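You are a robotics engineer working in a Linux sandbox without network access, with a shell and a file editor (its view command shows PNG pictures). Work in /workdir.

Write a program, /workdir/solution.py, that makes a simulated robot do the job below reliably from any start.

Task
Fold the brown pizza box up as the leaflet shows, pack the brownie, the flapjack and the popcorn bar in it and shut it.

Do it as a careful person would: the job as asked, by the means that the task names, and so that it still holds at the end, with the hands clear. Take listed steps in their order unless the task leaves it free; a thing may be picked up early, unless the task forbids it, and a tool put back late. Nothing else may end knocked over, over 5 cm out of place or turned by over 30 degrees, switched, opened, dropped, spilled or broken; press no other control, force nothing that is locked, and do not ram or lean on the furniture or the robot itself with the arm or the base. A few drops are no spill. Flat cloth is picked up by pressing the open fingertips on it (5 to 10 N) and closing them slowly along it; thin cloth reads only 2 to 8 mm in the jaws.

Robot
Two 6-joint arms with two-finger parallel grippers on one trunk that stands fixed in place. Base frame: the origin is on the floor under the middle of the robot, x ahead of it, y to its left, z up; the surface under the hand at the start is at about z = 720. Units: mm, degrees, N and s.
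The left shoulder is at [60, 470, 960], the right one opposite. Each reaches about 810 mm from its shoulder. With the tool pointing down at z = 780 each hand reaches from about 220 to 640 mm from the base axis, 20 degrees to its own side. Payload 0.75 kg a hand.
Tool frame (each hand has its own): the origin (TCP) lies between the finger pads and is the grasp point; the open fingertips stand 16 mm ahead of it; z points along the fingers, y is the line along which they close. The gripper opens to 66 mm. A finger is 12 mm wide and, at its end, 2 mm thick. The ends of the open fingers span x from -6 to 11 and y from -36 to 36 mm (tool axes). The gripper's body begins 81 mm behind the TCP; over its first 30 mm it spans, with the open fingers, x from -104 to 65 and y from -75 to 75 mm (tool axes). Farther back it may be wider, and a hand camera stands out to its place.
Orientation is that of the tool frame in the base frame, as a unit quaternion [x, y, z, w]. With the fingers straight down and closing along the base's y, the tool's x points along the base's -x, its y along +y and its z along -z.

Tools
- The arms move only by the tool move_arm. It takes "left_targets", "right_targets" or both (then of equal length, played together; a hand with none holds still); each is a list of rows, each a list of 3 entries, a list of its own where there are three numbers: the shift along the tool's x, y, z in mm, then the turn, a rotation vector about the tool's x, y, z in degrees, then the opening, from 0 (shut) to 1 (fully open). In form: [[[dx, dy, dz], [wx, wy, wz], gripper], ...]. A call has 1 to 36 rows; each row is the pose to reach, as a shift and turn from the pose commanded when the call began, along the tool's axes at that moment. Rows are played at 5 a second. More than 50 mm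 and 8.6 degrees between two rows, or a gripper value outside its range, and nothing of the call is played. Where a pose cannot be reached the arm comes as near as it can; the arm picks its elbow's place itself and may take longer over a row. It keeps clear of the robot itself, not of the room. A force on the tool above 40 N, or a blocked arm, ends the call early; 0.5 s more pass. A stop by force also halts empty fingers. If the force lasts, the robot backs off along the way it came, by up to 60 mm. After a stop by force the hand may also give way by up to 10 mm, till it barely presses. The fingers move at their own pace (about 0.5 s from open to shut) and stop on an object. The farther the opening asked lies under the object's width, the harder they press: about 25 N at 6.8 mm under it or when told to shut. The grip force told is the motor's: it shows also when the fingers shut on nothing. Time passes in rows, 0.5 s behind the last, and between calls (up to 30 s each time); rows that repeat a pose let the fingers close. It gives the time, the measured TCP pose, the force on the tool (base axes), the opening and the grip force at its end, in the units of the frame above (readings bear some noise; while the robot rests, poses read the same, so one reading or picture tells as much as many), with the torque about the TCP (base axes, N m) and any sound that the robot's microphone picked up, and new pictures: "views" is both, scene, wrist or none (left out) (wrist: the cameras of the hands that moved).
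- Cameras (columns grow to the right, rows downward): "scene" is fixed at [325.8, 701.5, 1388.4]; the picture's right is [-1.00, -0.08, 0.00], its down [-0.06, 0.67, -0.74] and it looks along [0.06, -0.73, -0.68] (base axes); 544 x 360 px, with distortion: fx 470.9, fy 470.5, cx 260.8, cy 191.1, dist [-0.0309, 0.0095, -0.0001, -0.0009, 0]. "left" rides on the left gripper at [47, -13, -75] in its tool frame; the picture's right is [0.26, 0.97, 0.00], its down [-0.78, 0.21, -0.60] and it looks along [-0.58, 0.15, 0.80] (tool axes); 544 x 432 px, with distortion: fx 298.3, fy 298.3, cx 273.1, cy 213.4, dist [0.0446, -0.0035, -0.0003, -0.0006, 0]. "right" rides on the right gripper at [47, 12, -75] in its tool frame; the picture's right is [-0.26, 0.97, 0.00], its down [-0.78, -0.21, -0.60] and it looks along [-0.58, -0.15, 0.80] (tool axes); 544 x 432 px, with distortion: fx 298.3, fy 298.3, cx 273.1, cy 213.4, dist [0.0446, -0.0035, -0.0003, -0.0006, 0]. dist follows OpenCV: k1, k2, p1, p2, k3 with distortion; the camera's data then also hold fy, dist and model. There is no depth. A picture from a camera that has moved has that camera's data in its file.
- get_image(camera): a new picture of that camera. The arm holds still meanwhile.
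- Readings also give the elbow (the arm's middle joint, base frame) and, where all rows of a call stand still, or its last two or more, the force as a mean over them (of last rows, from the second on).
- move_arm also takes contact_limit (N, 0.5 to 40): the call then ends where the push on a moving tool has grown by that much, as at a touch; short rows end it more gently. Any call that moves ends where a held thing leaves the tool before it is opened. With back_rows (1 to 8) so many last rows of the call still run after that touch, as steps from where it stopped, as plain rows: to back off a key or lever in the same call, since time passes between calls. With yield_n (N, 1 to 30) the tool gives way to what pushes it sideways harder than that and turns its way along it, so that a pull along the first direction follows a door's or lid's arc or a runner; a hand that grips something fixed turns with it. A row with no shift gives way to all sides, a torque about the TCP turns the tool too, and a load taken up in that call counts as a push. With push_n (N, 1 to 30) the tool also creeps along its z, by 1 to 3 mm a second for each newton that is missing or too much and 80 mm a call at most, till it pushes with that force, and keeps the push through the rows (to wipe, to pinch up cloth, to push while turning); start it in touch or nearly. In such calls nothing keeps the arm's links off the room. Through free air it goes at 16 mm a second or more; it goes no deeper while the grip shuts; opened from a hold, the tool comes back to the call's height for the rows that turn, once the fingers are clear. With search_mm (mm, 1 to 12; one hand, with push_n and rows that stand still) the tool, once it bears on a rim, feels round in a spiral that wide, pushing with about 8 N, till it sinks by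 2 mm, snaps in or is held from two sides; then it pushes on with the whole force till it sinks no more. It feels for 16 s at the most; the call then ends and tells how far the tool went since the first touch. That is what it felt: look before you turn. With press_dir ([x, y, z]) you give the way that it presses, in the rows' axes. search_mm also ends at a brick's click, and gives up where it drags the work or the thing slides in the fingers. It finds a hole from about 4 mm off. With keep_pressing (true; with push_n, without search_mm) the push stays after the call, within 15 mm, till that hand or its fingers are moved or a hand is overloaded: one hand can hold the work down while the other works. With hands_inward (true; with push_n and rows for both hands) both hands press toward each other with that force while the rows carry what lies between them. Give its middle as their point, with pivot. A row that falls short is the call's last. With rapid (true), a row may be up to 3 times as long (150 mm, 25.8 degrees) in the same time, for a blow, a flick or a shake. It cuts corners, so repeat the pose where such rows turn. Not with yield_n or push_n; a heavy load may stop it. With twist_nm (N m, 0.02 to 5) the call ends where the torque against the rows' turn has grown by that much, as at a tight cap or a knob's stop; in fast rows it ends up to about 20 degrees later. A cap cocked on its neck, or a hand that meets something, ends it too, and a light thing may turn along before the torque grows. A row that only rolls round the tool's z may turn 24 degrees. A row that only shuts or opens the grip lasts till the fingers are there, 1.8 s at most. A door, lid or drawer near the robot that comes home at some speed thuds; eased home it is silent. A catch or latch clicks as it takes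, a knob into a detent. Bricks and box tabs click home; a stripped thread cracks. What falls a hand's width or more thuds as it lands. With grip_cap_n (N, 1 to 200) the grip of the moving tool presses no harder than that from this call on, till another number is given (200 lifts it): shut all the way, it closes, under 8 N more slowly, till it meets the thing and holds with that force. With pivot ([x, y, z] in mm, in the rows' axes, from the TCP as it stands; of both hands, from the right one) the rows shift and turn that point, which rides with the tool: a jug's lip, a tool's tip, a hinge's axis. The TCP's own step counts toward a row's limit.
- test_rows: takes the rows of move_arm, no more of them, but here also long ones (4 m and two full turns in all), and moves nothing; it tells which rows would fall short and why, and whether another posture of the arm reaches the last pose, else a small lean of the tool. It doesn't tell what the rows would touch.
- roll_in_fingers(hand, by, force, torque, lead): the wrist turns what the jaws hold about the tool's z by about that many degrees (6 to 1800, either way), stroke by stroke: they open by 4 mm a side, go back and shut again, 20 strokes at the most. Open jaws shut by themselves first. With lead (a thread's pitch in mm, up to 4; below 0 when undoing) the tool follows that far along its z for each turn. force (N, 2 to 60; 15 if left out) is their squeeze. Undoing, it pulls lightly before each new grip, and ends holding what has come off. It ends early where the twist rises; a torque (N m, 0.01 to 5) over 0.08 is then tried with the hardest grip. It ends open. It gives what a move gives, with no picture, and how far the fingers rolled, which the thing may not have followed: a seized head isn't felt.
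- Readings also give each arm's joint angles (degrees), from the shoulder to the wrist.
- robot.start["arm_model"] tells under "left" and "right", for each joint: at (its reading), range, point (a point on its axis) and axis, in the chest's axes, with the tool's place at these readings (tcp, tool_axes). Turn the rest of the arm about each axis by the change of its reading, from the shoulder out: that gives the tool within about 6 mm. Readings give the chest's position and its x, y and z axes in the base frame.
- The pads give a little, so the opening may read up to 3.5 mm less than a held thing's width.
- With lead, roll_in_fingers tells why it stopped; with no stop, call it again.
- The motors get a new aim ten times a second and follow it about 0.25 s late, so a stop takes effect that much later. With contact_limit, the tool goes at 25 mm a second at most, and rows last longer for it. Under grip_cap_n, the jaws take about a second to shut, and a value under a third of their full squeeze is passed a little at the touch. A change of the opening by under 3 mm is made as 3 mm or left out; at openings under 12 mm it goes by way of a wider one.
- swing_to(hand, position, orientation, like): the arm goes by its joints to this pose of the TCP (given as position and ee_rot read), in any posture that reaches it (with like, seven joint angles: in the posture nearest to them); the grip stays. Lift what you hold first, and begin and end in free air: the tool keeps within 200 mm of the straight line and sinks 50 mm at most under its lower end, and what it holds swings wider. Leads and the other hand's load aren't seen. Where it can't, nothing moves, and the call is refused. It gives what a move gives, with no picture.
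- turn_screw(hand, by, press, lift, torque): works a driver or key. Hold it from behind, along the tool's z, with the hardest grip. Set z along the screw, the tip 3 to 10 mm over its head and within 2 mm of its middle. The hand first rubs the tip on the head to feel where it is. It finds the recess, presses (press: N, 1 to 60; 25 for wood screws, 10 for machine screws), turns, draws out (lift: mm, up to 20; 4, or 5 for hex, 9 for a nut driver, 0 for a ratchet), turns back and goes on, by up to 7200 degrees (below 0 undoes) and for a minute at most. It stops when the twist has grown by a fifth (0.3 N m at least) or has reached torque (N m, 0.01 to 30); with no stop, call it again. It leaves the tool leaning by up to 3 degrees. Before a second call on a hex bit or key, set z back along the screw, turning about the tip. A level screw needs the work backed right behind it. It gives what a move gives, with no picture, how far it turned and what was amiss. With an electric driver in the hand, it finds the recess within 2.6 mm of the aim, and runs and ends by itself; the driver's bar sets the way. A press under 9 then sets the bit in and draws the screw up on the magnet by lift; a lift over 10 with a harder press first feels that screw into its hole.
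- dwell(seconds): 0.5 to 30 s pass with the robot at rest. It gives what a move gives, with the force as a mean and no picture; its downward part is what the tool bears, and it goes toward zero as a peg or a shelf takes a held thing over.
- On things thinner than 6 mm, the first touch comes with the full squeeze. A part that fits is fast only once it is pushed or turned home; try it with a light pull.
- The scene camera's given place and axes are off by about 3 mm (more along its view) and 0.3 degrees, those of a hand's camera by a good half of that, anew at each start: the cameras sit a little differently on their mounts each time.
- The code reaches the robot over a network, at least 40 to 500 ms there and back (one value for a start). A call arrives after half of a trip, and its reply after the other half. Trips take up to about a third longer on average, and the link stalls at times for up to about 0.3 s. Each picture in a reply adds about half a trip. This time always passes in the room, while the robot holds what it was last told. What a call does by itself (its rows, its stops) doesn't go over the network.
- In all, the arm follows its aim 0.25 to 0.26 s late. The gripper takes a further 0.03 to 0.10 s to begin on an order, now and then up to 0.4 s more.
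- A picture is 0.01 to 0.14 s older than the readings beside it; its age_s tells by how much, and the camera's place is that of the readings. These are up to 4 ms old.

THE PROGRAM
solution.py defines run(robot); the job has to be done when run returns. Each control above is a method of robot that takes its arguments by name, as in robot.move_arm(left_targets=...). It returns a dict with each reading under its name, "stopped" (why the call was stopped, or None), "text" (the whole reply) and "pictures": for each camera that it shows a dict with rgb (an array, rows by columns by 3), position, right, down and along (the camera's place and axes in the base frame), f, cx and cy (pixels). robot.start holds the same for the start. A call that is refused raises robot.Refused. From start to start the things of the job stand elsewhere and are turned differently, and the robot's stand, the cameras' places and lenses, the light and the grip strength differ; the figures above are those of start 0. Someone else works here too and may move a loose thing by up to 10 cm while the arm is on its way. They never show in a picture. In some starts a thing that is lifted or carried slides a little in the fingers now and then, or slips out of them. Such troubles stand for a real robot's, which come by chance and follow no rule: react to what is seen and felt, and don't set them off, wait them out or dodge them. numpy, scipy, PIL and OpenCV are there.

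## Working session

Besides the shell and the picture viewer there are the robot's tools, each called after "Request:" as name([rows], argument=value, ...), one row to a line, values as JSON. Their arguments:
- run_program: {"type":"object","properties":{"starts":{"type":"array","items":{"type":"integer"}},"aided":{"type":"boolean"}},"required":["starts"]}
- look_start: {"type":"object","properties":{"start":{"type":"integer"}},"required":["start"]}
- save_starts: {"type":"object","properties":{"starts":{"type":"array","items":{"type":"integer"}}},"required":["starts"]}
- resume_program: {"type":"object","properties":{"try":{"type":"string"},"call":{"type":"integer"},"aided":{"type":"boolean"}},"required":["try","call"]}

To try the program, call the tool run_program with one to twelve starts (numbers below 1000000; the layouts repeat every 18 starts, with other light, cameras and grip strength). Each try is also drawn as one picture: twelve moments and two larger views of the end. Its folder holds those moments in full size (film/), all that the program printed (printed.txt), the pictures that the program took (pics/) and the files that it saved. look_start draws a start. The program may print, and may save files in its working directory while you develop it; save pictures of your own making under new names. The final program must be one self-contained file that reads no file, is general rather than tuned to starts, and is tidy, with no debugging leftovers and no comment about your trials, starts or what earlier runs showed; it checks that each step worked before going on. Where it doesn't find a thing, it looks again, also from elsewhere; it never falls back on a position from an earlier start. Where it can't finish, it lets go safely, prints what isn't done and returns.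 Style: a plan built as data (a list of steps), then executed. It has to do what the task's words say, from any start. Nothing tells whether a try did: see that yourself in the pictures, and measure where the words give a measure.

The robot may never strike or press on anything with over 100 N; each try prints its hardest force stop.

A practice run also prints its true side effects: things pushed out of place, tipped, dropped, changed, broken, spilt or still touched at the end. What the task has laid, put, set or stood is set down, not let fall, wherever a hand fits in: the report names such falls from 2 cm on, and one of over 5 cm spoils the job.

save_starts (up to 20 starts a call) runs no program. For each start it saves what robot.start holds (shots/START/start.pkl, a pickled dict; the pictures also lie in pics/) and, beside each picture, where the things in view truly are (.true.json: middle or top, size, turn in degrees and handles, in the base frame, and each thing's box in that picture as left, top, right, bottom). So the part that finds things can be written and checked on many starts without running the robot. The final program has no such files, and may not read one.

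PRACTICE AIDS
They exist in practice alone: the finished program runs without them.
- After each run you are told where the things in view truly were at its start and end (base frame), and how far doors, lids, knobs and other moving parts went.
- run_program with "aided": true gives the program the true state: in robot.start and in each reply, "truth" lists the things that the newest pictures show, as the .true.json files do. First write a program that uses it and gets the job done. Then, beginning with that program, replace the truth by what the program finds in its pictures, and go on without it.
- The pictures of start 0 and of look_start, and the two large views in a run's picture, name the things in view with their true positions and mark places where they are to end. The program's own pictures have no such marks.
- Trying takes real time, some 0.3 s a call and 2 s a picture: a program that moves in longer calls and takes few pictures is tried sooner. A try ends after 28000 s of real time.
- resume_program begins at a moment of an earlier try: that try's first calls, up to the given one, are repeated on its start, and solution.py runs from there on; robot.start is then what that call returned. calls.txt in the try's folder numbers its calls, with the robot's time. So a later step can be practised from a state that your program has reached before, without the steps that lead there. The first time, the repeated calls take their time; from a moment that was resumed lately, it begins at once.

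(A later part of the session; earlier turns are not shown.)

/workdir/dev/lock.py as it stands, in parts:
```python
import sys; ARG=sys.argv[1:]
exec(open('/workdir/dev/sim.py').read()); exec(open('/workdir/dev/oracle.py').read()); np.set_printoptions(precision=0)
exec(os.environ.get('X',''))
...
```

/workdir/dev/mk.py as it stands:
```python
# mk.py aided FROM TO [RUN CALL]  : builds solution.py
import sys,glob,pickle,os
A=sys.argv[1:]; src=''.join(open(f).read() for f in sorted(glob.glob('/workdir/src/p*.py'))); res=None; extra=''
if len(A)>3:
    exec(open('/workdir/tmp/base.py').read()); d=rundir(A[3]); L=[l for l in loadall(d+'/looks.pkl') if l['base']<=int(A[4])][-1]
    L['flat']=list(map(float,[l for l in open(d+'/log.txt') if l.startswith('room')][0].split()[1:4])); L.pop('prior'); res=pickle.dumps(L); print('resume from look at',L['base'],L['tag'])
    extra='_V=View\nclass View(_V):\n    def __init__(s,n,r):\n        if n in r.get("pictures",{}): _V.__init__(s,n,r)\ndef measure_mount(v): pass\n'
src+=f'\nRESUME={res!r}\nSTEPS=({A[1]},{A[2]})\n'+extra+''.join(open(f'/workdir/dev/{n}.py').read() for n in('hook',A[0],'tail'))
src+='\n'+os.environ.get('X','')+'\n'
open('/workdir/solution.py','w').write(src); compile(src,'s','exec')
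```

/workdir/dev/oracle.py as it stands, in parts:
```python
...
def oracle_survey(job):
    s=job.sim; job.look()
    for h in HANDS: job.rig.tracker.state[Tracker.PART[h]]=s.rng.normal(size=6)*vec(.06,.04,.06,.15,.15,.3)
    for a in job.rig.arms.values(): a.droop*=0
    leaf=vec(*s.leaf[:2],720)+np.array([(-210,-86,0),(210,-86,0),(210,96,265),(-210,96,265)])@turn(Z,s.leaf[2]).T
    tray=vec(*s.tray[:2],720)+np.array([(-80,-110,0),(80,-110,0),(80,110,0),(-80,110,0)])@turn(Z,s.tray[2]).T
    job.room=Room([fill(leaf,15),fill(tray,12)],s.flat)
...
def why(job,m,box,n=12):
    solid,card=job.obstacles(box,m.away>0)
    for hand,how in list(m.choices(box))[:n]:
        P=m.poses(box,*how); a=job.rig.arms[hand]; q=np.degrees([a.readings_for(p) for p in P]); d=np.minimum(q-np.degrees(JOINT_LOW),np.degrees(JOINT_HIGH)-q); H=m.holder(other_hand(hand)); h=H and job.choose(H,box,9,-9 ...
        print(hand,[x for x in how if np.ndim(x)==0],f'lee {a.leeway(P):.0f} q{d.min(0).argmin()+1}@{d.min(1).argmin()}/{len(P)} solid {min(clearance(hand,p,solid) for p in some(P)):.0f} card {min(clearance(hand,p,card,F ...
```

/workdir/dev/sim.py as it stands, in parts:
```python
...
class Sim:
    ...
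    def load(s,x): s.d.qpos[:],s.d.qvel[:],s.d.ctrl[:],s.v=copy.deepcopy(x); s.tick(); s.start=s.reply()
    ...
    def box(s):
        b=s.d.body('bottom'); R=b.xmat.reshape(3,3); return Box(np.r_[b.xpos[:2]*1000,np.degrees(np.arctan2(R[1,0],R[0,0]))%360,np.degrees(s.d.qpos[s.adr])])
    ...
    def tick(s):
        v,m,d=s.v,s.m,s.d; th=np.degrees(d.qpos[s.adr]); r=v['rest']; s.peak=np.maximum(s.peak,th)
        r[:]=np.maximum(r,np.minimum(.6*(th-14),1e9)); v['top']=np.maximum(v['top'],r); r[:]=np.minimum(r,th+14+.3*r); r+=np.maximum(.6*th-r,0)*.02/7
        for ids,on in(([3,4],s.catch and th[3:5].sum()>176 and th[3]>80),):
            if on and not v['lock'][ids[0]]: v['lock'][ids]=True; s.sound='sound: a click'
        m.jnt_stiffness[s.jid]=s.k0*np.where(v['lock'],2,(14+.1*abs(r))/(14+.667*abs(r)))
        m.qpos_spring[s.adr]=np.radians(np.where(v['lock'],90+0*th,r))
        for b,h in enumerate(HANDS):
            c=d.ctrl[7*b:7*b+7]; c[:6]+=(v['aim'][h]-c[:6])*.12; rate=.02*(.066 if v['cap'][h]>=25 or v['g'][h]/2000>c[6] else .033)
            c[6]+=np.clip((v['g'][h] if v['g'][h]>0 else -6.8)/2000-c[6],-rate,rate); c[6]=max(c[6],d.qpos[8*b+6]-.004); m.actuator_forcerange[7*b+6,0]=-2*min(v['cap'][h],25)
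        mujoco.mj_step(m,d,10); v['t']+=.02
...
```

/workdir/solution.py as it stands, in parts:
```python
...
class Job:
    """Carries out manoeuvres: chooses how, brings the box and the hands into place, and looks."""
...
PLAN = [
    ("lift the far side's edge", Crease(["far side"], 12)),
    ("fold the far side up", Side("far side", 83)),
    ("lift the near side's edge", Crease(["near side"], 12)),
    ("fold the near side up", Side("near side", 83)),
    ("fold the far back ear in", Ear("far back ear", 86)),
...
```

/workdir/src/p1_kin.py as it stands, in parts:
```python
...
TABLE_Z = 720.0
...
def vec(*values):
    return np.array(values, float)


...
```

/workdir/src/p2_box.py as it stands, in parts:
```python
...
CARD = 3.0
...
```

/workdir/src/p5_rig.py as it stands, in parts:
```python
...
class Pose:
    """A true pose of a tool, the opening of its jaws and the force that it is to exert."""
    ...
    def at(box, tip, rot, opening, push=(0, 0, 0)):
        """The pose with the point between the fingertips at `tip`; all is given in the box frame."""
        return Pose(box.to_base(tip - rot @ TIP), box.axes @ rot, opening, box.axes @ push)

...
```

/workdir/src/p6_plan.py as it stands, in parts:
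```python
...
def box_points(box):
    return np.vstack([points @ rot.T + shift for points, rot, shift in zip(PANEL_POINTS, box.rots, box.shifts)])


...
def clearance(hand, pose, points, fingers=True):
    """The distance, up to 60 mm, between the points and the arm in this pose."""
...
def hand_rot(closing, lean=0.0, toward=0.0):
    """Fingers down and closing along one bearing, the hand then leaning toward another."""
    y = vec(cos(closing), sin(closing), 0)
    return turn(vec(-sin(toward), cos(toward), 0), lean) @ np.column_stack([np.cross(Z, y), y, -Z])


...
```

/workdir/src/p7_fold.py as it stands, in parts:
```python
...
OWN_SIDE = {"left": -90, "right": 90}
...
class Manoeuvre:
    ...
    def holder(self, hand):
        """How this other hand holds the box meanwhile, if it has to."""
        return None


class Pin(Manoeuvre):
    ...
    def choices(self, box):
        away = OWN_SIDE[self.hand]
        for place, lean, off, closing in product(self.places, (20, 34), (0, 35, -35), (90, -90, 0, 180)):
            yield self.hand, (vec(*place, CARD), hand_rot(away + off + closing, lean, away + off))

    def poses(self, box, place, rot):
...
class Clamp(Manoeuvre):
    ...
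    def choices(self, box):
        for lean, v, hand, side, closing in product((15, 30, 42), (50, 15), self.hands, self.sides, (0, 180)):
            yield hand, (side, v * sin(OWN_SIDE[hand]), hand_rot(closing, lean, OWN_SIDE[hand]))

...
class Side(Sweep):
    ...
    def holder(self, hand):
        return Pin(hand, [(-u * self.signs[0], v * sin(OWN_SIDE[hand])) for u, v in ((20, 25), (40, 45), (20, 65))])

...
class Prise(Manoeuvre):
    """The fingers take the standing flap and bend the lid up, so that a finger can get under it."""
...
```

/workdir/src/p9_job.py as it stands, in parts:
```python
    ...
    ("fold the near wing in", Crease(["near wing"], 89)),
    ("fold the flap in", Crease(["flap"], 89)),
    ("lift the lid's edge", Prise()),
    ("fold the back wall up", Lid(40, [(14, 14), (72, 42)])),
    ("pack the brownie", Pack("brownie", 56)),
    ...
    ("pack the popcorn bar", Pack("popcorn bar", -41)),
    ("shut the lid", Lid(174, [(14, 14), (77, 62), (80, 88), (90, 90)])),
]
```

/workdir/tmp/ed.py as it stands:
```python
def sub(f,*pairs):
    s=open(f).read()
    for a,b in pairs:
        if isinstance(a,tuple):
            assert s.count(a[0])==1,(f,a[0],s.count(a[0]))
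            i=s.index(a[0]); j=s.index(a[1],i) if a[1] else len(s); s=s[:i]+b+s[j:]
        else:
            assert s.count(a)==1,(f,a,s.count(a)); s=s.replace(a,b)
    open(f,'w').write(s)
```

```bash
cd /workdir && cat src/p6_plan.py src/p2_box.py
```

```text
# ------------------------------------------------- keeping clear of things

def fill(corners, step):
    """Points spread over a flat convex polygon and along its rim."""
    rim = np.vstack([np.linspace(a, b, int(np.linalg.norm(b - a) / step) + 1, endpoint=False)
                     for a, b in zip(corners, np.roll(corners, -1, 0))])
    middle = rim.mean(0)
    rings = int(np.linalg.norm(rim - middle, axis=1).min() / (1.5 * step))
    return np.vstack([rim] + [middle + (k + 0.5) / (rings + 0.5) * (rim[::2] - middle) for k in range(rings)])


def wires(shape, step=20.0):
    """Points along the lines that join a shape's corners."""
    return np.vstack([np.linspace(a, b, int(np.linalg.norm(b - a) / step) + 2)
                      for i, a in enumerate(shape) for b in shape[:i] if np.isclose(a, b).sum() == 2] + [shape])


PANEL_POINTS = [fill(panel.corners, 15) for panel in PANELS]
BODY_BLOCKS = np.array([(shape.min(0), shape.max(0)) for shape in hand_shapes(0)[2:]])
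BODY_POINTS = np.unique(np.vstack([wires(shape) for shape in hand_shapes(0)[2:]]), axis=0)
FINGER_FACES = np.unique(ConvexHull(finger_shape(1, 0)).equations.round(4), axis=0)
PLATFORM = fill(np.array([(x, y, 833) for x, y in ((130, -560), (181, -560), (181, 560), (130, 560))]), 18)


def box_points(box):
    return np.vstack([points @ rot.T + shift for points, rot, shift in zip(PANEL_POINTS, box.rots, box.shifts)])


def arm_points(hand, pose):
    _, _, joints, axes = chain(hand, inverse(hand, pose.pos, pose.rot))
    around = 40 * np.array([axes[1], np.cross(axes[1], axes[3])])
    forearm = np.linspace(joints[2], joints[3], 8)[:, None] + np.vstack([around, -around])
    local = np.vstack([BODY_POINTS, *hand_shapes(pose.opening)[:2]])
    return np.vstack([pose.pos + local @ pose.rot.T, *forearm])


def clearance(hand, pose, points, fingers=True):
    """The distance, up to 60 mm, between the points and the arm in this pose."""
    local = (points - pose.pos) @ pose.rot
    local = local[(abs(local - (-23, 0, -100)) < (150, 136, 176)).all(1)]
    outside = np.maximum(np.maximum(BODY_BLOCKS[:, :1] - local, local - BODY_BLOCKS[:, 1:]), 0)
    gap = np.sqrt((outside ** 2).sum(2).min(initial=3600))
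    if fingers:
        local[:, 1] = abs(local[:, 1]) - pose.opening / 2
        gap = (local @ FINGER_FACES[:, :3].T + FINGER_FACES[:, 3]).max(1).min(initial=gap)
    elbow, wrist = chain(hand, inverse(hand, pose.pos, pose.rot))[2][2:4]
    high = points[points[:, 2] > wrist[2] - 100] - wrist
    along = np.clip(high @ (elbow - wrist) / FOREARM ** 2, 0, 1)
    return (np.linalg.norm(high - along[:, None] * (elbow - wrist), axis=1) - 45).min(initial=gap)


def some(poses):
    return poses[:2] + poses[:1:-max(len(poses) // 7, 1)][::-1]


class Room:
    """What stands around the box: points to keep the arms from, and the table that it takes up."""

    def __init__(self, surfaces, blank):
        """The table is trusted only a little beyond where the blank lay on it."""
        self.points, self.last_y = np.vstack([PLATFORM, *surfaces]), box_points(blank)[:, 1].min() - 10
        self.least_x = np.clip(335, blank.origin[0] - 90, blank.origin[0] - 20)
        fence = np.linspace((0, self.last_y - 110, 0), (900, self.last_y - 110, 0), 90)
        self.taken = cKDTree(np.vstack([fence, *surfaces])[:, :2])

    def gaps(self, box, places):
        """How far the box would lie from other things in each of these places."""
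        outline = np.vstack([box.corners(panel.name) for panel in PANELS])
        outline = fill(box.to_box(outline[ConvexHull(outline[:, :2]).vertices]), 20)
        points = np.array([(outline @ turn(Z, yaw).T)[:, :2] + (x, y) for x, y, yaw in places])
        return self.taken.query(points, distance_upper_bound=30)[0].min(1)

    def ease(self, arm, poses, solid, card, other=(), least=-np.inf):
        """How freely the arm takes these poses; from 1 on it has all the room that it should have."""
        ease = arm.leeway(poses) / 6
        for pose in some(poses):
            if ease <= least:
                break
            ease = min(ease, clearance(arm.hand, pose, solid) / 10, (pose.pos[1] - self.last_y) / 10,
                       clearance(arm.hand, pose, card, fingers=False) / 6,
                       ((BODY_POINTS @ pose.rot[2]).min() + pose.pos[2] - TABLE_Z) / 10,
                       clearance(arm.hand, pose, other) / 30 if len(other) else ease)
        return ease


def raised(hand, pose, height):
    """The pose lifted to at least this height, and drawn in if that takes it beyond reach."""
    pose = pose.but(Z * max(TABLE_Z + height - pose.pos[2], 0), push=(0, 0, 0))
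    while inverse(hand, pose.pos, pose.rot)[2] < JOINT_LOW[2] + np.radians(5):
        pose = pose.but(5 * unit(SHOULDER[hand] - pose.pos) * (1, 1, 0))
    return pose


def route(arm, goal, points):
    """A way through free air to the goal, or None."""
    ends = np.array([arm.pose.pos, goal.pos])
    needed = np.array([clearance(arm.hand, pose, points) for pose in (arm.pose, goal)]) - 4
    for height in (0, 120, 180, 250, 330):
        start, end = raised(arm.hand, arm.pose, height), raised(arm.hand, goal, height)
        for stops in ([start, end], [start, parked(arm.hand), end]):
            way = [start] + [pose for a, b in zip(stops, stops[1:]) for pose in arm.swing(a, b)] + [goal]
            poses = (a.toward(b, share) for a, b in zip([arm.pose] + way, way)
                     for share in np.linspace(0, 1, a.rows_to(b, 25) + 1)[1:])
            if all(arm.reaches(pose) and clearance(arm.hand, pose, points)
                   > min(25, *(needed + 0.2 * np.maximum(np.linalg.norm(ends - pose.pos, axis=1) - 60, 0)))
                   for pose in poses):
                return way
    return None


def hand_rot(closing, lean=0.0, toward=0.0):
    """Fingers down and closing along one bearing, the hand then leaning toward another."""
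    y = vec(cos(closing), sin(closing), 0)
    return turn(vec(-sin(toward), cos(toward), 0), lean) @ np.column_stack([np.cross(Z, y), y, -Z])


def parked(hand):
    if hand == "left":
        return Pose(vec(310, 300, 960), hand_rot(15), FULL_OPEN)
    return Pose(vec(330, -480, 1000), hand_rot(165), FULL_OPEN)


# ----------------------------------------------------------- the box's shape
# Box frame: origin on the table under the middle of the bottom, u across the
# box, v toward the lid, z up. "near" is the side at +u, "far" the one at -u.

CARD = 3.0
SIDE_U, EAR_V, WALL_V, WALL = 86.5, 88.2, 91.6, 49.2
LID_V, FLAP_V, WING_U, INNER_EDGE = 140.9, 313.8, 82.5, -192.7


def mirrored(half):
    return half + [(-u, v) for u, v in half[::-1]]


def panel_table():
    """Name, parent and outline of each panel; the outline's last side is its hinge."""
    rows = [
        ("bottom", None, mirrored([(SIDE_U, -WALL_V), (SIDE_U, WALL_V)])),
        ("front", "bottom", mirrored([(SIDE_U, -WALL_V), (SIDE_U, -140.6)])),
        ("top", "front", mirrored([(83.0, -140.6), (83.0, -147.5)])),
        ("inner", "top", mirrored([(82.5, -147.5), (82.5, INNER_EDGE)])),
        ("back", "bottom", mirrored([(SIDE_U, WALL_V), (SIDE_U, LID_V)])),
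        ("lid", "back", mirrored([(WING_U, LID_V), (WING_U, FLAP_V)])),
        ("flap", "lid", mirrored([(76.0, FLAP_V), (66.0, 352.5)])),
    ]
    for side, sign in (("near", 1), ("far", -1)):
        for name, parent, outline in (
                (" side", "bottom", [(SIDE_U, -EAR_V), (135.7, -EAR_V), (135.7, EAR_V), (SIDE_U, EAR_V)]),
                (" front ear", side + " side", [(88.8, -EAR_V), (88.8, -147), (123, -147), (134, -127), (134, -EAR_V)]),
                (" back ear", side + " side", [(88.8, EAR_V), (88.8, 143.6), (123, 143.6), (134, 124), (134, EAR_V)]),
                (" wing", "lid", [(WING_U, 145), (100, 157), (112, 172), (121, 191), (121, 296), (WING_U, 310)])):
            rows.append((side + name, parent, [(sign * u, v) for u, v in outline]))
    return rows


class Panel:
    def __init__(self, name, parent, outline):
        self.name, self.parent = name, parent
        self.corners = np.array([(u, v, CARD / 2) for u, v in outline])
        outward = unit(np.cross(np.roll(self.corners, -1, 0) - self.corners, Z))
        self.outward = outward * np.sign(outward[0] @ (self.corners[0] - self.corners.mean(0)))
        self.axis = np.cross(Z, self.outward[-1])


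PANELS = [Panel(*row) for row in panel_table()]
INDEX = {panel.name: i for i, panel in enumerate(PANELS)}
PARENT = np.array([INDEX.get(panel.parent, 0) for panel in PANELS])
CARRIES = np.linalg.matrix_power(np.eye(len(PANELS)) + np.eye(len(PANELS))[PARENT].T, 3) > 0
SLOTS = [((sign * 30, v), (sign * 66, v), out) for sign in (1, -1) for v, out in ((-87.0, Y), (-82.2, -Y))]


class Box:
    """The box's place (x, y, yaw) followed by the angle of each hinge."""
    SIZE = 2 + len(PANELS)

    def __init__(self, state):
        self.state = np.array(state, float)
        self.yaw = self.state[2]
        self.origin, self.axes = vec(*self.state[:2], TABLE_Z), turn(Z, self.yaw)
        rots, shifts = [self.axes], [self.origin]
        for panel, parent, angle in zip(PANELS[1:], PARENT[1:], self.state[3:]):
            rots.append(rots[parent] @ turn(panel.axis, angle))
            shifts.append(shifts[parent] + (rots[parent] - rots[-1]) @ panel.corners[0])
        self.rots, self.shifts = np.array(rots), np.array(shifts)

    def __getitem__(self, name):
        return self.state[2 + INDEX[name]]

    def folded(self, angles):
        state = self.state.copy()
        for name, angle in angles.items():
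            state[2 + INDEX[name]] = angle
        return Box(state)

    def to_base(self, point):
        return self.origin + np.asarray(point, float) @ self.axes.T

    def to_box(self, point):
        return (point - self.origin) @ self.axes

    def on_panel(self, name, u, v, above=0.0):
        """Where the blank's point (u, v) now lies, in the box frame."""
        i = INDEX[name]
        return self.to_box(self.rots[i] @ vec(u, v, CARD / 2 + above) + self.shifts[i])

    def corners(self, name):
        i = INDEX[name]
        return PANELS[i].corners @ self.rots[i].T + self.shifts[i]

    def hides(self, eye, points):
        """Which of the points lie behind a panel, seen from the eye."""
        hidden = np.zeros(len(points), bool)
        distance = np.linalg.norm(points - eye, axis=1)
        for panel, rot, shift in zip(PANELS, self.rots, self.shifts):
            start, ends = (eye - shift) @ rot, (points - shift) @ rot
            share = (CARD / 2 - start[2]) / (ends[:, 2] - start[2] + 1e-9)
            hits = start + share[:, None] * (ends - start)
            inside = (((hits[:, None] - panel.corners) * panel.outward).sum(2) < 1.0).all(1)
            hidden |= inside & (share > 0) & ((1 - share) * distance > 0) & (abs(ends[:, 2] - CARD / 2) > CARD)
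        return hidden


class Strokes:
    """The box's cut edges and creases, divided into short straight strokes."""
    LENGTH, SAMPLES = 17.0, 9

    def __init__(self):
        sides = [(0, vec(*a, CARD / 2), vec(*b, CARD / 2), out, False) for a, b, out in SLOTS]
        for i, panel in enumerate(PANELS):
            children = [child for child in PANELS if child.parent == panel.name]
            for k, (a, b, out) in enumerate(zip(panel.corners, np.roll(panel.corners, -1, 0), panel.outward)):
                if not any(child.outward[-1] @ out < -0.999 for child in children):
                    sides.append((i, a, b, out, k == len(panel.corners) - 1))
        rows = []
        for i, a, b, out, crease in sides:
            count = round(np.linalg.norm(b - a) / self.LENGTH)
            for k in range(count):
                shares = (k + np.linspace(0.08, 0.92, self.SAMPLES)) / count
                rows.append((i, a + shares[:, None] * (b - a), out, crease))
        self.panel, self.points, self.outward, self.crease = map(np.array, zip(*rows))

    def seen_from(self, box, eye):
        """Both rims of each stroke in its panel's frame, and which strokes show as dark lines."""
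        sight = np.einsum("nij,ni->nj", box.rots[self.panel], eye - box.shifts[self.panel]) - self.points.mean(1)
        face = np.sign(sight[:, 2])
        cut_shows = ((sight * self.outward).sum(1) > 0) & ~self.crease
        bend = np.r_[0, box.state[3:]][self.panel]
        inset = np.where(self.crease & (face > 0), np.tan(np.radians(np.clip(bend, 0, 120)) / 2), 0)
        upper = self.points + (CARD / 2 * (face[:, None] * Z - inset[:, None] * self.outward))[:, None]
        lower = upper - (CARD * face * cut_shows)[:, None, None] * Z
        return np.stack([upper, lower], 1), self.crease & (abs(bend) < 25)

    def place(self, box, rims, chosen):
        panel = self.panel[chosen]
        return np.einsum("nij,nabj->nabi", box.rots[panel], rims[chosen]) + box.shifts[panel][:, None, None]


STROKES = Strokes()
```

```bash
cd /workdir && export OMP_NUM_THREADS=1 && python3 - <<'E'
exec(open('tmp/ed.py').read())
sub('src/p7_fold.py',
('''        away = OWN_SIDE[self.hand]
        for place, lean, off, closing in product(self.places, (20, 34), (0, 35, -35), (90, -90, 0, 180)):
            yield self.hand, (vec(*place, CARD), hand_rot(away + off + closing, lean, away + off))
''','''        away, card = OWN_SIDE[self.hand], box_points(box)
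        for place, lean, off, closing in product(self.places, (20, 34), (0, 35, -35), (90, -90, 0, 180)):
            how = vec(*place, CARD), hand_rot(away + off + closing, lean, away + off)
            if clearance(self.hand, Pose.at(box, *how, 0), card[card[:, 2] > TABLE_Z + 15]) > 2:
                yield self.hand, how
'''))
sub('dev/sim.py',("for ids,on in(([3,4],s.catch and th[3:5].sum()>176 and th[3]>80),):","for ids,on in(([3,4],s.catch and th[3:5].sum()>176 and th[3]>80),([0,1,2],th[:3].sum()>264 and th[0]>84)):"))
E
python3 - <<'E'
import sys; sys.argv=['x']
exec(open('/workdir/dev/sim.py').read())
np.set_printoptions(precision=0)
for st in (0,1,2,4,7,9,13,16):
    s=Sim(st); s.load(pickle.load(open(f'/tmp/st/{st}_14','rb'))); print(st,s.box().state)
E
```

```text
0 [355. -10. 187.  90.  90.  90.  10.   5.  95.  90.  90.  97.  96.  90.  90.  98.  95.]
1 [361. -13. 166.  90.  90.  90.  10.   4.  95.  90.  90.  94.  95.  90.  90.  95.  97.]
2 [366.  33. 169.  90.  90.  90.  10.   4.  95.  90.  90.  94.  95.  90.  90.  97.  98.]
4 [356. -16. 173.  90.  90.  90.  11.   5.  96.  90.  90.  97.  95.  90.  90.  96.  96.]
7 [397.  83. 166.  90.  90.  90.  10.   5.  95.  90.  90.  92.  96.  90.  90.  96.  96.]
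9 [352.   1. 177.  89.  90.  90.  11.   5.  95.  90.  90.  92.  95.  90.  90.  89.  96.]
13 [359.  11. 170.  90.  90.  90.  11.   5.  95.  90.  90.  96.  96.  90.  90.  95.  96.]
16 [391. -15. 176.  90.  90.  90.  10.   5.  96.  90.  90.  96.  95.  90.  90.  96.  96.]
```

```bash
cd /workdir && export OMP_NUM_THREADS=1 && grep -n "TABLE_Z + 15" src/p7_fold.py && time timeout 550 python3 dev/loc.py '[1,7,9,16]' 14
```

```text
62:            if clearance(self.hand, Pose.at(box, *how, 0), card[card[:, 2] > TABLE_Z + 15]) > 2:
1: 878s (42) !there is no room for it, FAILED 14
7: 791s (26) !there is no room for it, FAILED 14
9: 791s (49) !there is no room for it, FAILED 14
16: 1165s (49) !there is no room for it, FAILED 14
real	1m32.116s
user	2m45.495s
sys	0m0.213s
```

```bash
cd /workdir && export OMP_NUM_THREADS=1 && cat > tmp/t1.py <<'E'
import sys; sys.argv=['x']
exec(open('/workdir/dev/sim.py').read()); exec(open('/workdir/dev/oracle.py').read())
np.set_printoptions(precision=0)
s=Sim(9); s.last_y=-520; s.load(pickle.load(open(f'/tmp/st/9_14','rb'))); job=Job(s); job.sim=s; oracle_survey(job); box=job.box
p=Prise().holder('left'); print(len(list(p.choices(box))))
card=box_points(box); card=card[card[:,2]>TABLE_Z+15]
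for place,lean,off,closing in product(p.places[:1],(20,34),(0,35),(90,-90,0,180)):
    how=vec(*place,CARD),hand_rot(-90+off+closing,lean,-90+off); P=Pose.at(box,*how,0); print(place,lean,off,closing,round(clearance('left',P,card)),round(clearance('left',P,card,False)))
why(job,PLAN[14][1],box,16)
E
python3 tmp/t1.py; grep -n "def finger_shape" -A22 src/p1_kin.py src/p3_view.py | cut -d- -f3- | head -40
```

```text
41
(0, -20) 20 0 90 15 21
(0, -20) 20 0 -90 15 15
(0, -20) 20 0 0 18 19
(0, -20) 20 0 180 18 19
(0, -20) 20 35 90 11 21
(0, -20) 20 35 -90 11 11
(0, -20) 20 35 0 9 10
(0, -20) 20 35 180 9 9
(0, -20) 34 0 90 -4 9
(0, -20) 34 0 -90 5 5
(0, -20) 34 0 0 1 9
(0, -20) 34 0 180 1 9
(0, -20) 34 35 90 -1 1
(0, -20) 34 35 -90 0 0
(0, -20) 34 35 0 -3 0
(0, -20) 34 35 180 0 0
right [0] lee 9 q6@1/19 solid 48 card 28 table 116 y 241 hold 0.32
right [0] lee 21 q5@1/19 solid 60 card 28 table 116 y 240 hold 0.3
right [25] lee 10 q6@1/19 solid 33 card 28 table 116 y 242 hold 0.0
right [25] lee 19 q5@1/19 solid 60 card 28 table 116 y 242 hold 0.0
right [0] lee 1 q5@1/19 solid 11 card 17 table 102 y 241 hold 0.32
right [0] lee 2 q5@1/19 solid 60 card 13 table 102 y 241 hold 0.3
right [25] lee -0 q5@1/19 solid 2 card 23 table 102 y 243 hold 0.0
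right [25] lee 0 q5@1/19 solid 40 card 19 table 102 y 242 hold 0.0
right [0] lee -20 q6@3/19 solid 45 card 32 table 105 y 237 hold 0.32
right [0] lee 19 q5@2/19 solid 60 card 32 table 105 y 236 hold 0.3
right [25] lee -22 q6@3/19 solid 30 card 32 table 105 y 238 hold 0.0
right [25] lee 17 q5@2/19 solid 60 card 32 table 105 y 238 hold 0.0
right [0] lee -66 q6@3/19 solid 11 card 21 table 91 y 237 hold 0.32
right [0] lee -1 q5@2/19 solid 60 card 16 table 97 y 236 hold 0.3
right [25] lee -85 q6@3/19 solid 3 card 27 table 91 y 239 hold 0.0
right [25] lee -2 q5@2/19 solid 38 card 23 table 97 y 238 hold 0.0
src/p3_view.py:10:def finger_shape(sign, opening):
    sections = (((-1.5, 9), (0, 2), 16), ((-24, 21), (5, 27), -38), ((-30, 21), (5, 27), -72))
    return np.vstack([block(xs, [sign * (opening / 2 + y) for y in ys], [z]) for xs, ys, z in sections])


def hand_shapes(opening):
    """Convex pieces of a hand in its tool frame, the two fingers first."""
    return [finger_shape(1, opening), finger_shape(-1, opening), block((-40, 24), (-76, 76), (-72, -100)),
            block((-50, 22), (-26, 26), (-100, -215)), block((-112, -45), (-24, 24), (-92, -145)),
            block((20, 66), (-24, 24), (-68, -98))]


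class View:
    """One picture with its camera's place, and how strongly lines show in it."""

    def __init__(self, name, reply):
        picture = reply["pictures"][name]
        self.name, self.rgb = name, np.asarray(picture["rgb"], np.uint8)
        self.lens = np.array([[picture["f"], 0, picture["cx"]],
                              [0, picture.get("fy", picture["f"]), picture["cy"]], [0, 0, 1]])
        self.distortion = np.array(picture.get("dist", np.zeros(5)), float)
        self.eye = np.array(picture["position"], float)
        self.axes = spin(rotvec(np.column_stack([picture[key] for key in ("right", "down", "along")])))
```

```bash
cd /workdir && export OMP_NUM_THREADS=1 && sed -i 's/Lid(40, \[(14, 14), (72, 42)\])/Lid(34, [(14, 14), (70, 36)])/' src/p9_job.py && time timeout 550 python3 dev/loc.py '[1,7,9,16]' 14
```

```text
1: 1230s (59) back=30 lid=14, [([ 1., 56., 15.]), ([  -9., -243.,   16.]), ([  -1., -313.,   16.])], [([ 1., 56., 15.]), ([ 2.,  7., 15.]), ([  -1., -313.,   16.])], [([ 1., 56., 15.]), ([ 2.,  9., 15.]), ([  1., -41.,  15.])], lid=40, back=47 lid=51 NW=99 FW=99 HIT['tray/front:9'], back=51 lid=53 NW=100 HIT['tray/front:6'], back=54 lid=55 NBE=94 NW=102 FW=103 HIT['tray/front:6'], -, lid=56, -, -, -, FAILED 18
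7: 1005s (35) back=33 lid=14, [([ 1., 58., 15.]), ([ 154., -203.,   16.]), ([  92., -237.,   16.])], [([ 1., 58., 15.]), ([-0.,  8., 15.]), ([  92., -237.,   16.])], [([ 1., 58., 15.]), ([-0.,  8., 15.]), ([ -0., -42.,  15.])], -, back=47 lid=46, !a move was cut short (force), !there is no room for it, FAILED 18
9: 960s (15) back=30 lid=16, [([ 2., 55., 15.]), ([ -62., -237.,   16.]), ([-131., -242.,   16.])], [([ 2., 56., 15.]), ([ 1.,  6., 15.]), ([-131., -243.,   16.])], [([ 2., 55., 15.]), ([ 1.,  8., 15.]), ([  1., -41.,  15.])], back=90 lid=91
16: 1175s (41) -, !there is no room for it, FAILED 14
real	1m31.643s
user	2m29.240s
sys	0m0.150s
```

```bash
cd /workdir && export OMP_NUM_THREADS=1 && EACH=4 TRIES=2 timeout 500 python3 dev/loc.py 1 18 -v | cut -c1-150 | tail -48; EACH=6 TRIES=2 timeout 500 python3 dev/loc.py 7 18 -v | cut -c1-150 | tail -16
```

```text
   t1046 l29 e[-2.  3.  5.] F[-6.  3. -2.] g66/0 [362. -13. 166.]   
   t1050 r18 e[-5.  0.  7.] F[-0.  1.  8.] g66/0 [362. -13. 166.]   
   t1052 r4 e[-2.  0.  1.] F[ 1. -1.  8.] g66/0 [362. -13. 166.]   
      [0] 4 back=33 lid=16 F[ 4. 10.  8.] g66 [362. -13. 166.]
      [0] 8 back=38 lid=19 F[3. 9. 7.] g66 [362. -13. 166.]
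      [0] 12 back=44 lid=23 F[3. 9. 6.] g66 [362. -13. 166.]
      [0] 16 back=49 lid=27 F[3. 9. 5.] g66 [362. -13. 166.]
      [0] 20 back=55 lid=31 F[2. 9. 5.] g66 [362. -13. 166.]
      [0] 24 back=60 lid=35 F[2. 9. 5.] g66 [362. -13. 166.]
      [0] 28 back=66 lid=40 F[2. 9. 5.] g66 [362. -13. 166.]
      [0] 32 back=71 lid=46 F[2. 9. 5.] g66 [362. -13. 166.]
   t1060 r36 e[ 2.  2. -5.] F[ 2. 10.  5.] g66/0 [362. -13. 166.] back=75 lid=52  
      [0] 0 back=75 lid=53 F[ 2. 10.  5.] g66 [362. -13. 166.]
      [0] 4 back=79 lid=59 F[2. 9. 4.] g66 [362. -13. 166.]
      [0] 8 back=82 lid=64 FBE=98 F[ 2. 10.  5.] g66 [362. -13. 166.]
      [0] 12 back=85 lid=69 FBE=97 F[ 2. 10.  7.] g66 [362. -13. 166.]
      [0] 16 back=87 lid=76 F[2. 9. 6.] g66 [362. -13. 166.]
      [0] 20 back=89 lid=83 F[ 2. 10.  6.] g66 [362. -13. 166.]
      [0] 24 back=91 lid=93 F[ 3. 14. 12.] g66 [362. -13. 166.]
      [0] 28 back=91 lid=93 F[ 4. 17. 17.] g66 [362. -13. 166.]
   t1066 r30 e[ 2.  9. -7.] F[ 4. 17. 17.] g66/1 [362. -13. 166.] back=91 lid=93  sound: a click
      [0] 0 back=91 lid=93 F[ 4. 17. 15.] g66 [362. -13. 166.]
      [0] 4 back=90 lid=91 F[-2. -9. -4.] g66 [362. -13. 166.]
      [0] 8 back=90 lid=91 F[-2. -9. -4.] g66 [362. -13. 166.]
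      [0] 12 back=90 lid=91 F[-2. -8. -4.] g66 [362. -13. 166.]
   t1070 r16 e[ 4.  1. -9.] F[ 1.  2. -5.] g66/0 [362. -13. 166.] back=90 lid=91  
back=90 lid=91
1: 1070s (4) back=90 lid=91
   t936 l36 e[-1.  4.  7.] F[-5.  5. -5.] g66/0 [398.  83. 165.]   
   t938 l10 e[-1.  4.  7.] F[-5.  5. -5.] g66/0 [398.  83. 165.]   
   t940 l5 e[-1.  0.  2.] F[-2.  0.  4.] g36/0 [398.  83. 165.]   
   t945 l18 e[-2. -4. -1.] F[ 4. -8.  7.] g3/25 [378. -44. 183.]   
   t947 l8 e[-1. -0. -0.] F[ 0. -2. -4.] g66/0 [377. -45. 183.]   
-
-
   t955 l34 e[ 0.  1. -1.] F[-5.  5. -4.] g66/0 [377. -45. 183.]   
   t960 r21 e[ 1.  2. -1.] F[-1.  1.  4.] g66/0 [377. -45. 183.]   
-
7: 960s (7) -, -, FAILED 18
```

```bash
cd /workdir && export OMP_NUM_THREADS=1 && sed -i 's/Lid(174, \[(14, 14), (77, 62), (80, 88), (90, 90)\])/Lid(174, [(14, 14), (74, 56), (68, 94), (70, 103), (90, 90)])/' src/p9_job.py && EACH=3 TRIES=2 timeout 500 python3 dev/loc.py 1 18 -v | cut -c1-150 | tail -22 | cut -d F -f1 | tr '\n' ' '; X="WATCHES={9:(6,'wrist'),13:(12,'wrist'),14:(12,'wrist'),18:(9,'wrist')}; Lock.tries=3; Crease.tries=12; Lid.tries=5; GOON=range(9,19)" python3 dev/mk.py aided 0 19; cat dev/tail.py
```

```text
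      [0] 30 back=68 lid=43        [0] 33 back=71 lid=47     t1060 r36 e[ 2.  2. -5.]        [0] 0 back=75 lid=52        [0] 3 back=76 lid=58        [0] 6 back=78 lid=63 NS=92 NBE=109 NW=102        [0] 9 back=83 lid=68 NS=92 NBE=102 NW=97        [0] 12 back=87 lid=76        [0] 15 back=88 lid=81        [0] 18 back=91 lid=92        [0] 21 back=91 lid=93        [0] 24 back=91 lid=93        [0] 27 back=91 lid=93     t1066 r28 e[ 1. 12. -8.]        [0] 0 back=91 lid=93        [0] 3 back=90 lid=91        [0] 6 back=90 lid=91        [0] 9 back=90 lid=91        [0] 12 back=90 lid=91     t1069 r13 e[ 3.  1. -9.]  back=90 lid=91 1: 1069s (6) back=90 lid=91 _run=run
def run(robot):
    try: _run(robot)
    except Exception as e: LOG('EXC',traceback.format_exc()[-600:],getattr(Arm,'last_miss','')); print('EXC',str(e)[:80],getattr(Arm,'last_miss',''))
```

```bash
cd /workdir && sed -i 's/Lid(174, \[(14, 14), (74, 56), (68, 94), (70, 103), (90, 90)\])/Lid(174, [(14, 14), (74, 56), (81, 86), (90, 90)])/; s/Crease(\["flap"\], 89)/Crease(["flap"], 96)/' src/p9_job.py && X="WATCHES={9:(6,'wrist'),13:(12,'wrist'),14:(12,'wrist'),18:(9,'wrist')}; Lock.tries=3; Crease.tries=12; Lid.tries=5; GOON=range(9,19)" python3 dev/mk.py aided 0 19
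```

```text
(no output)
```

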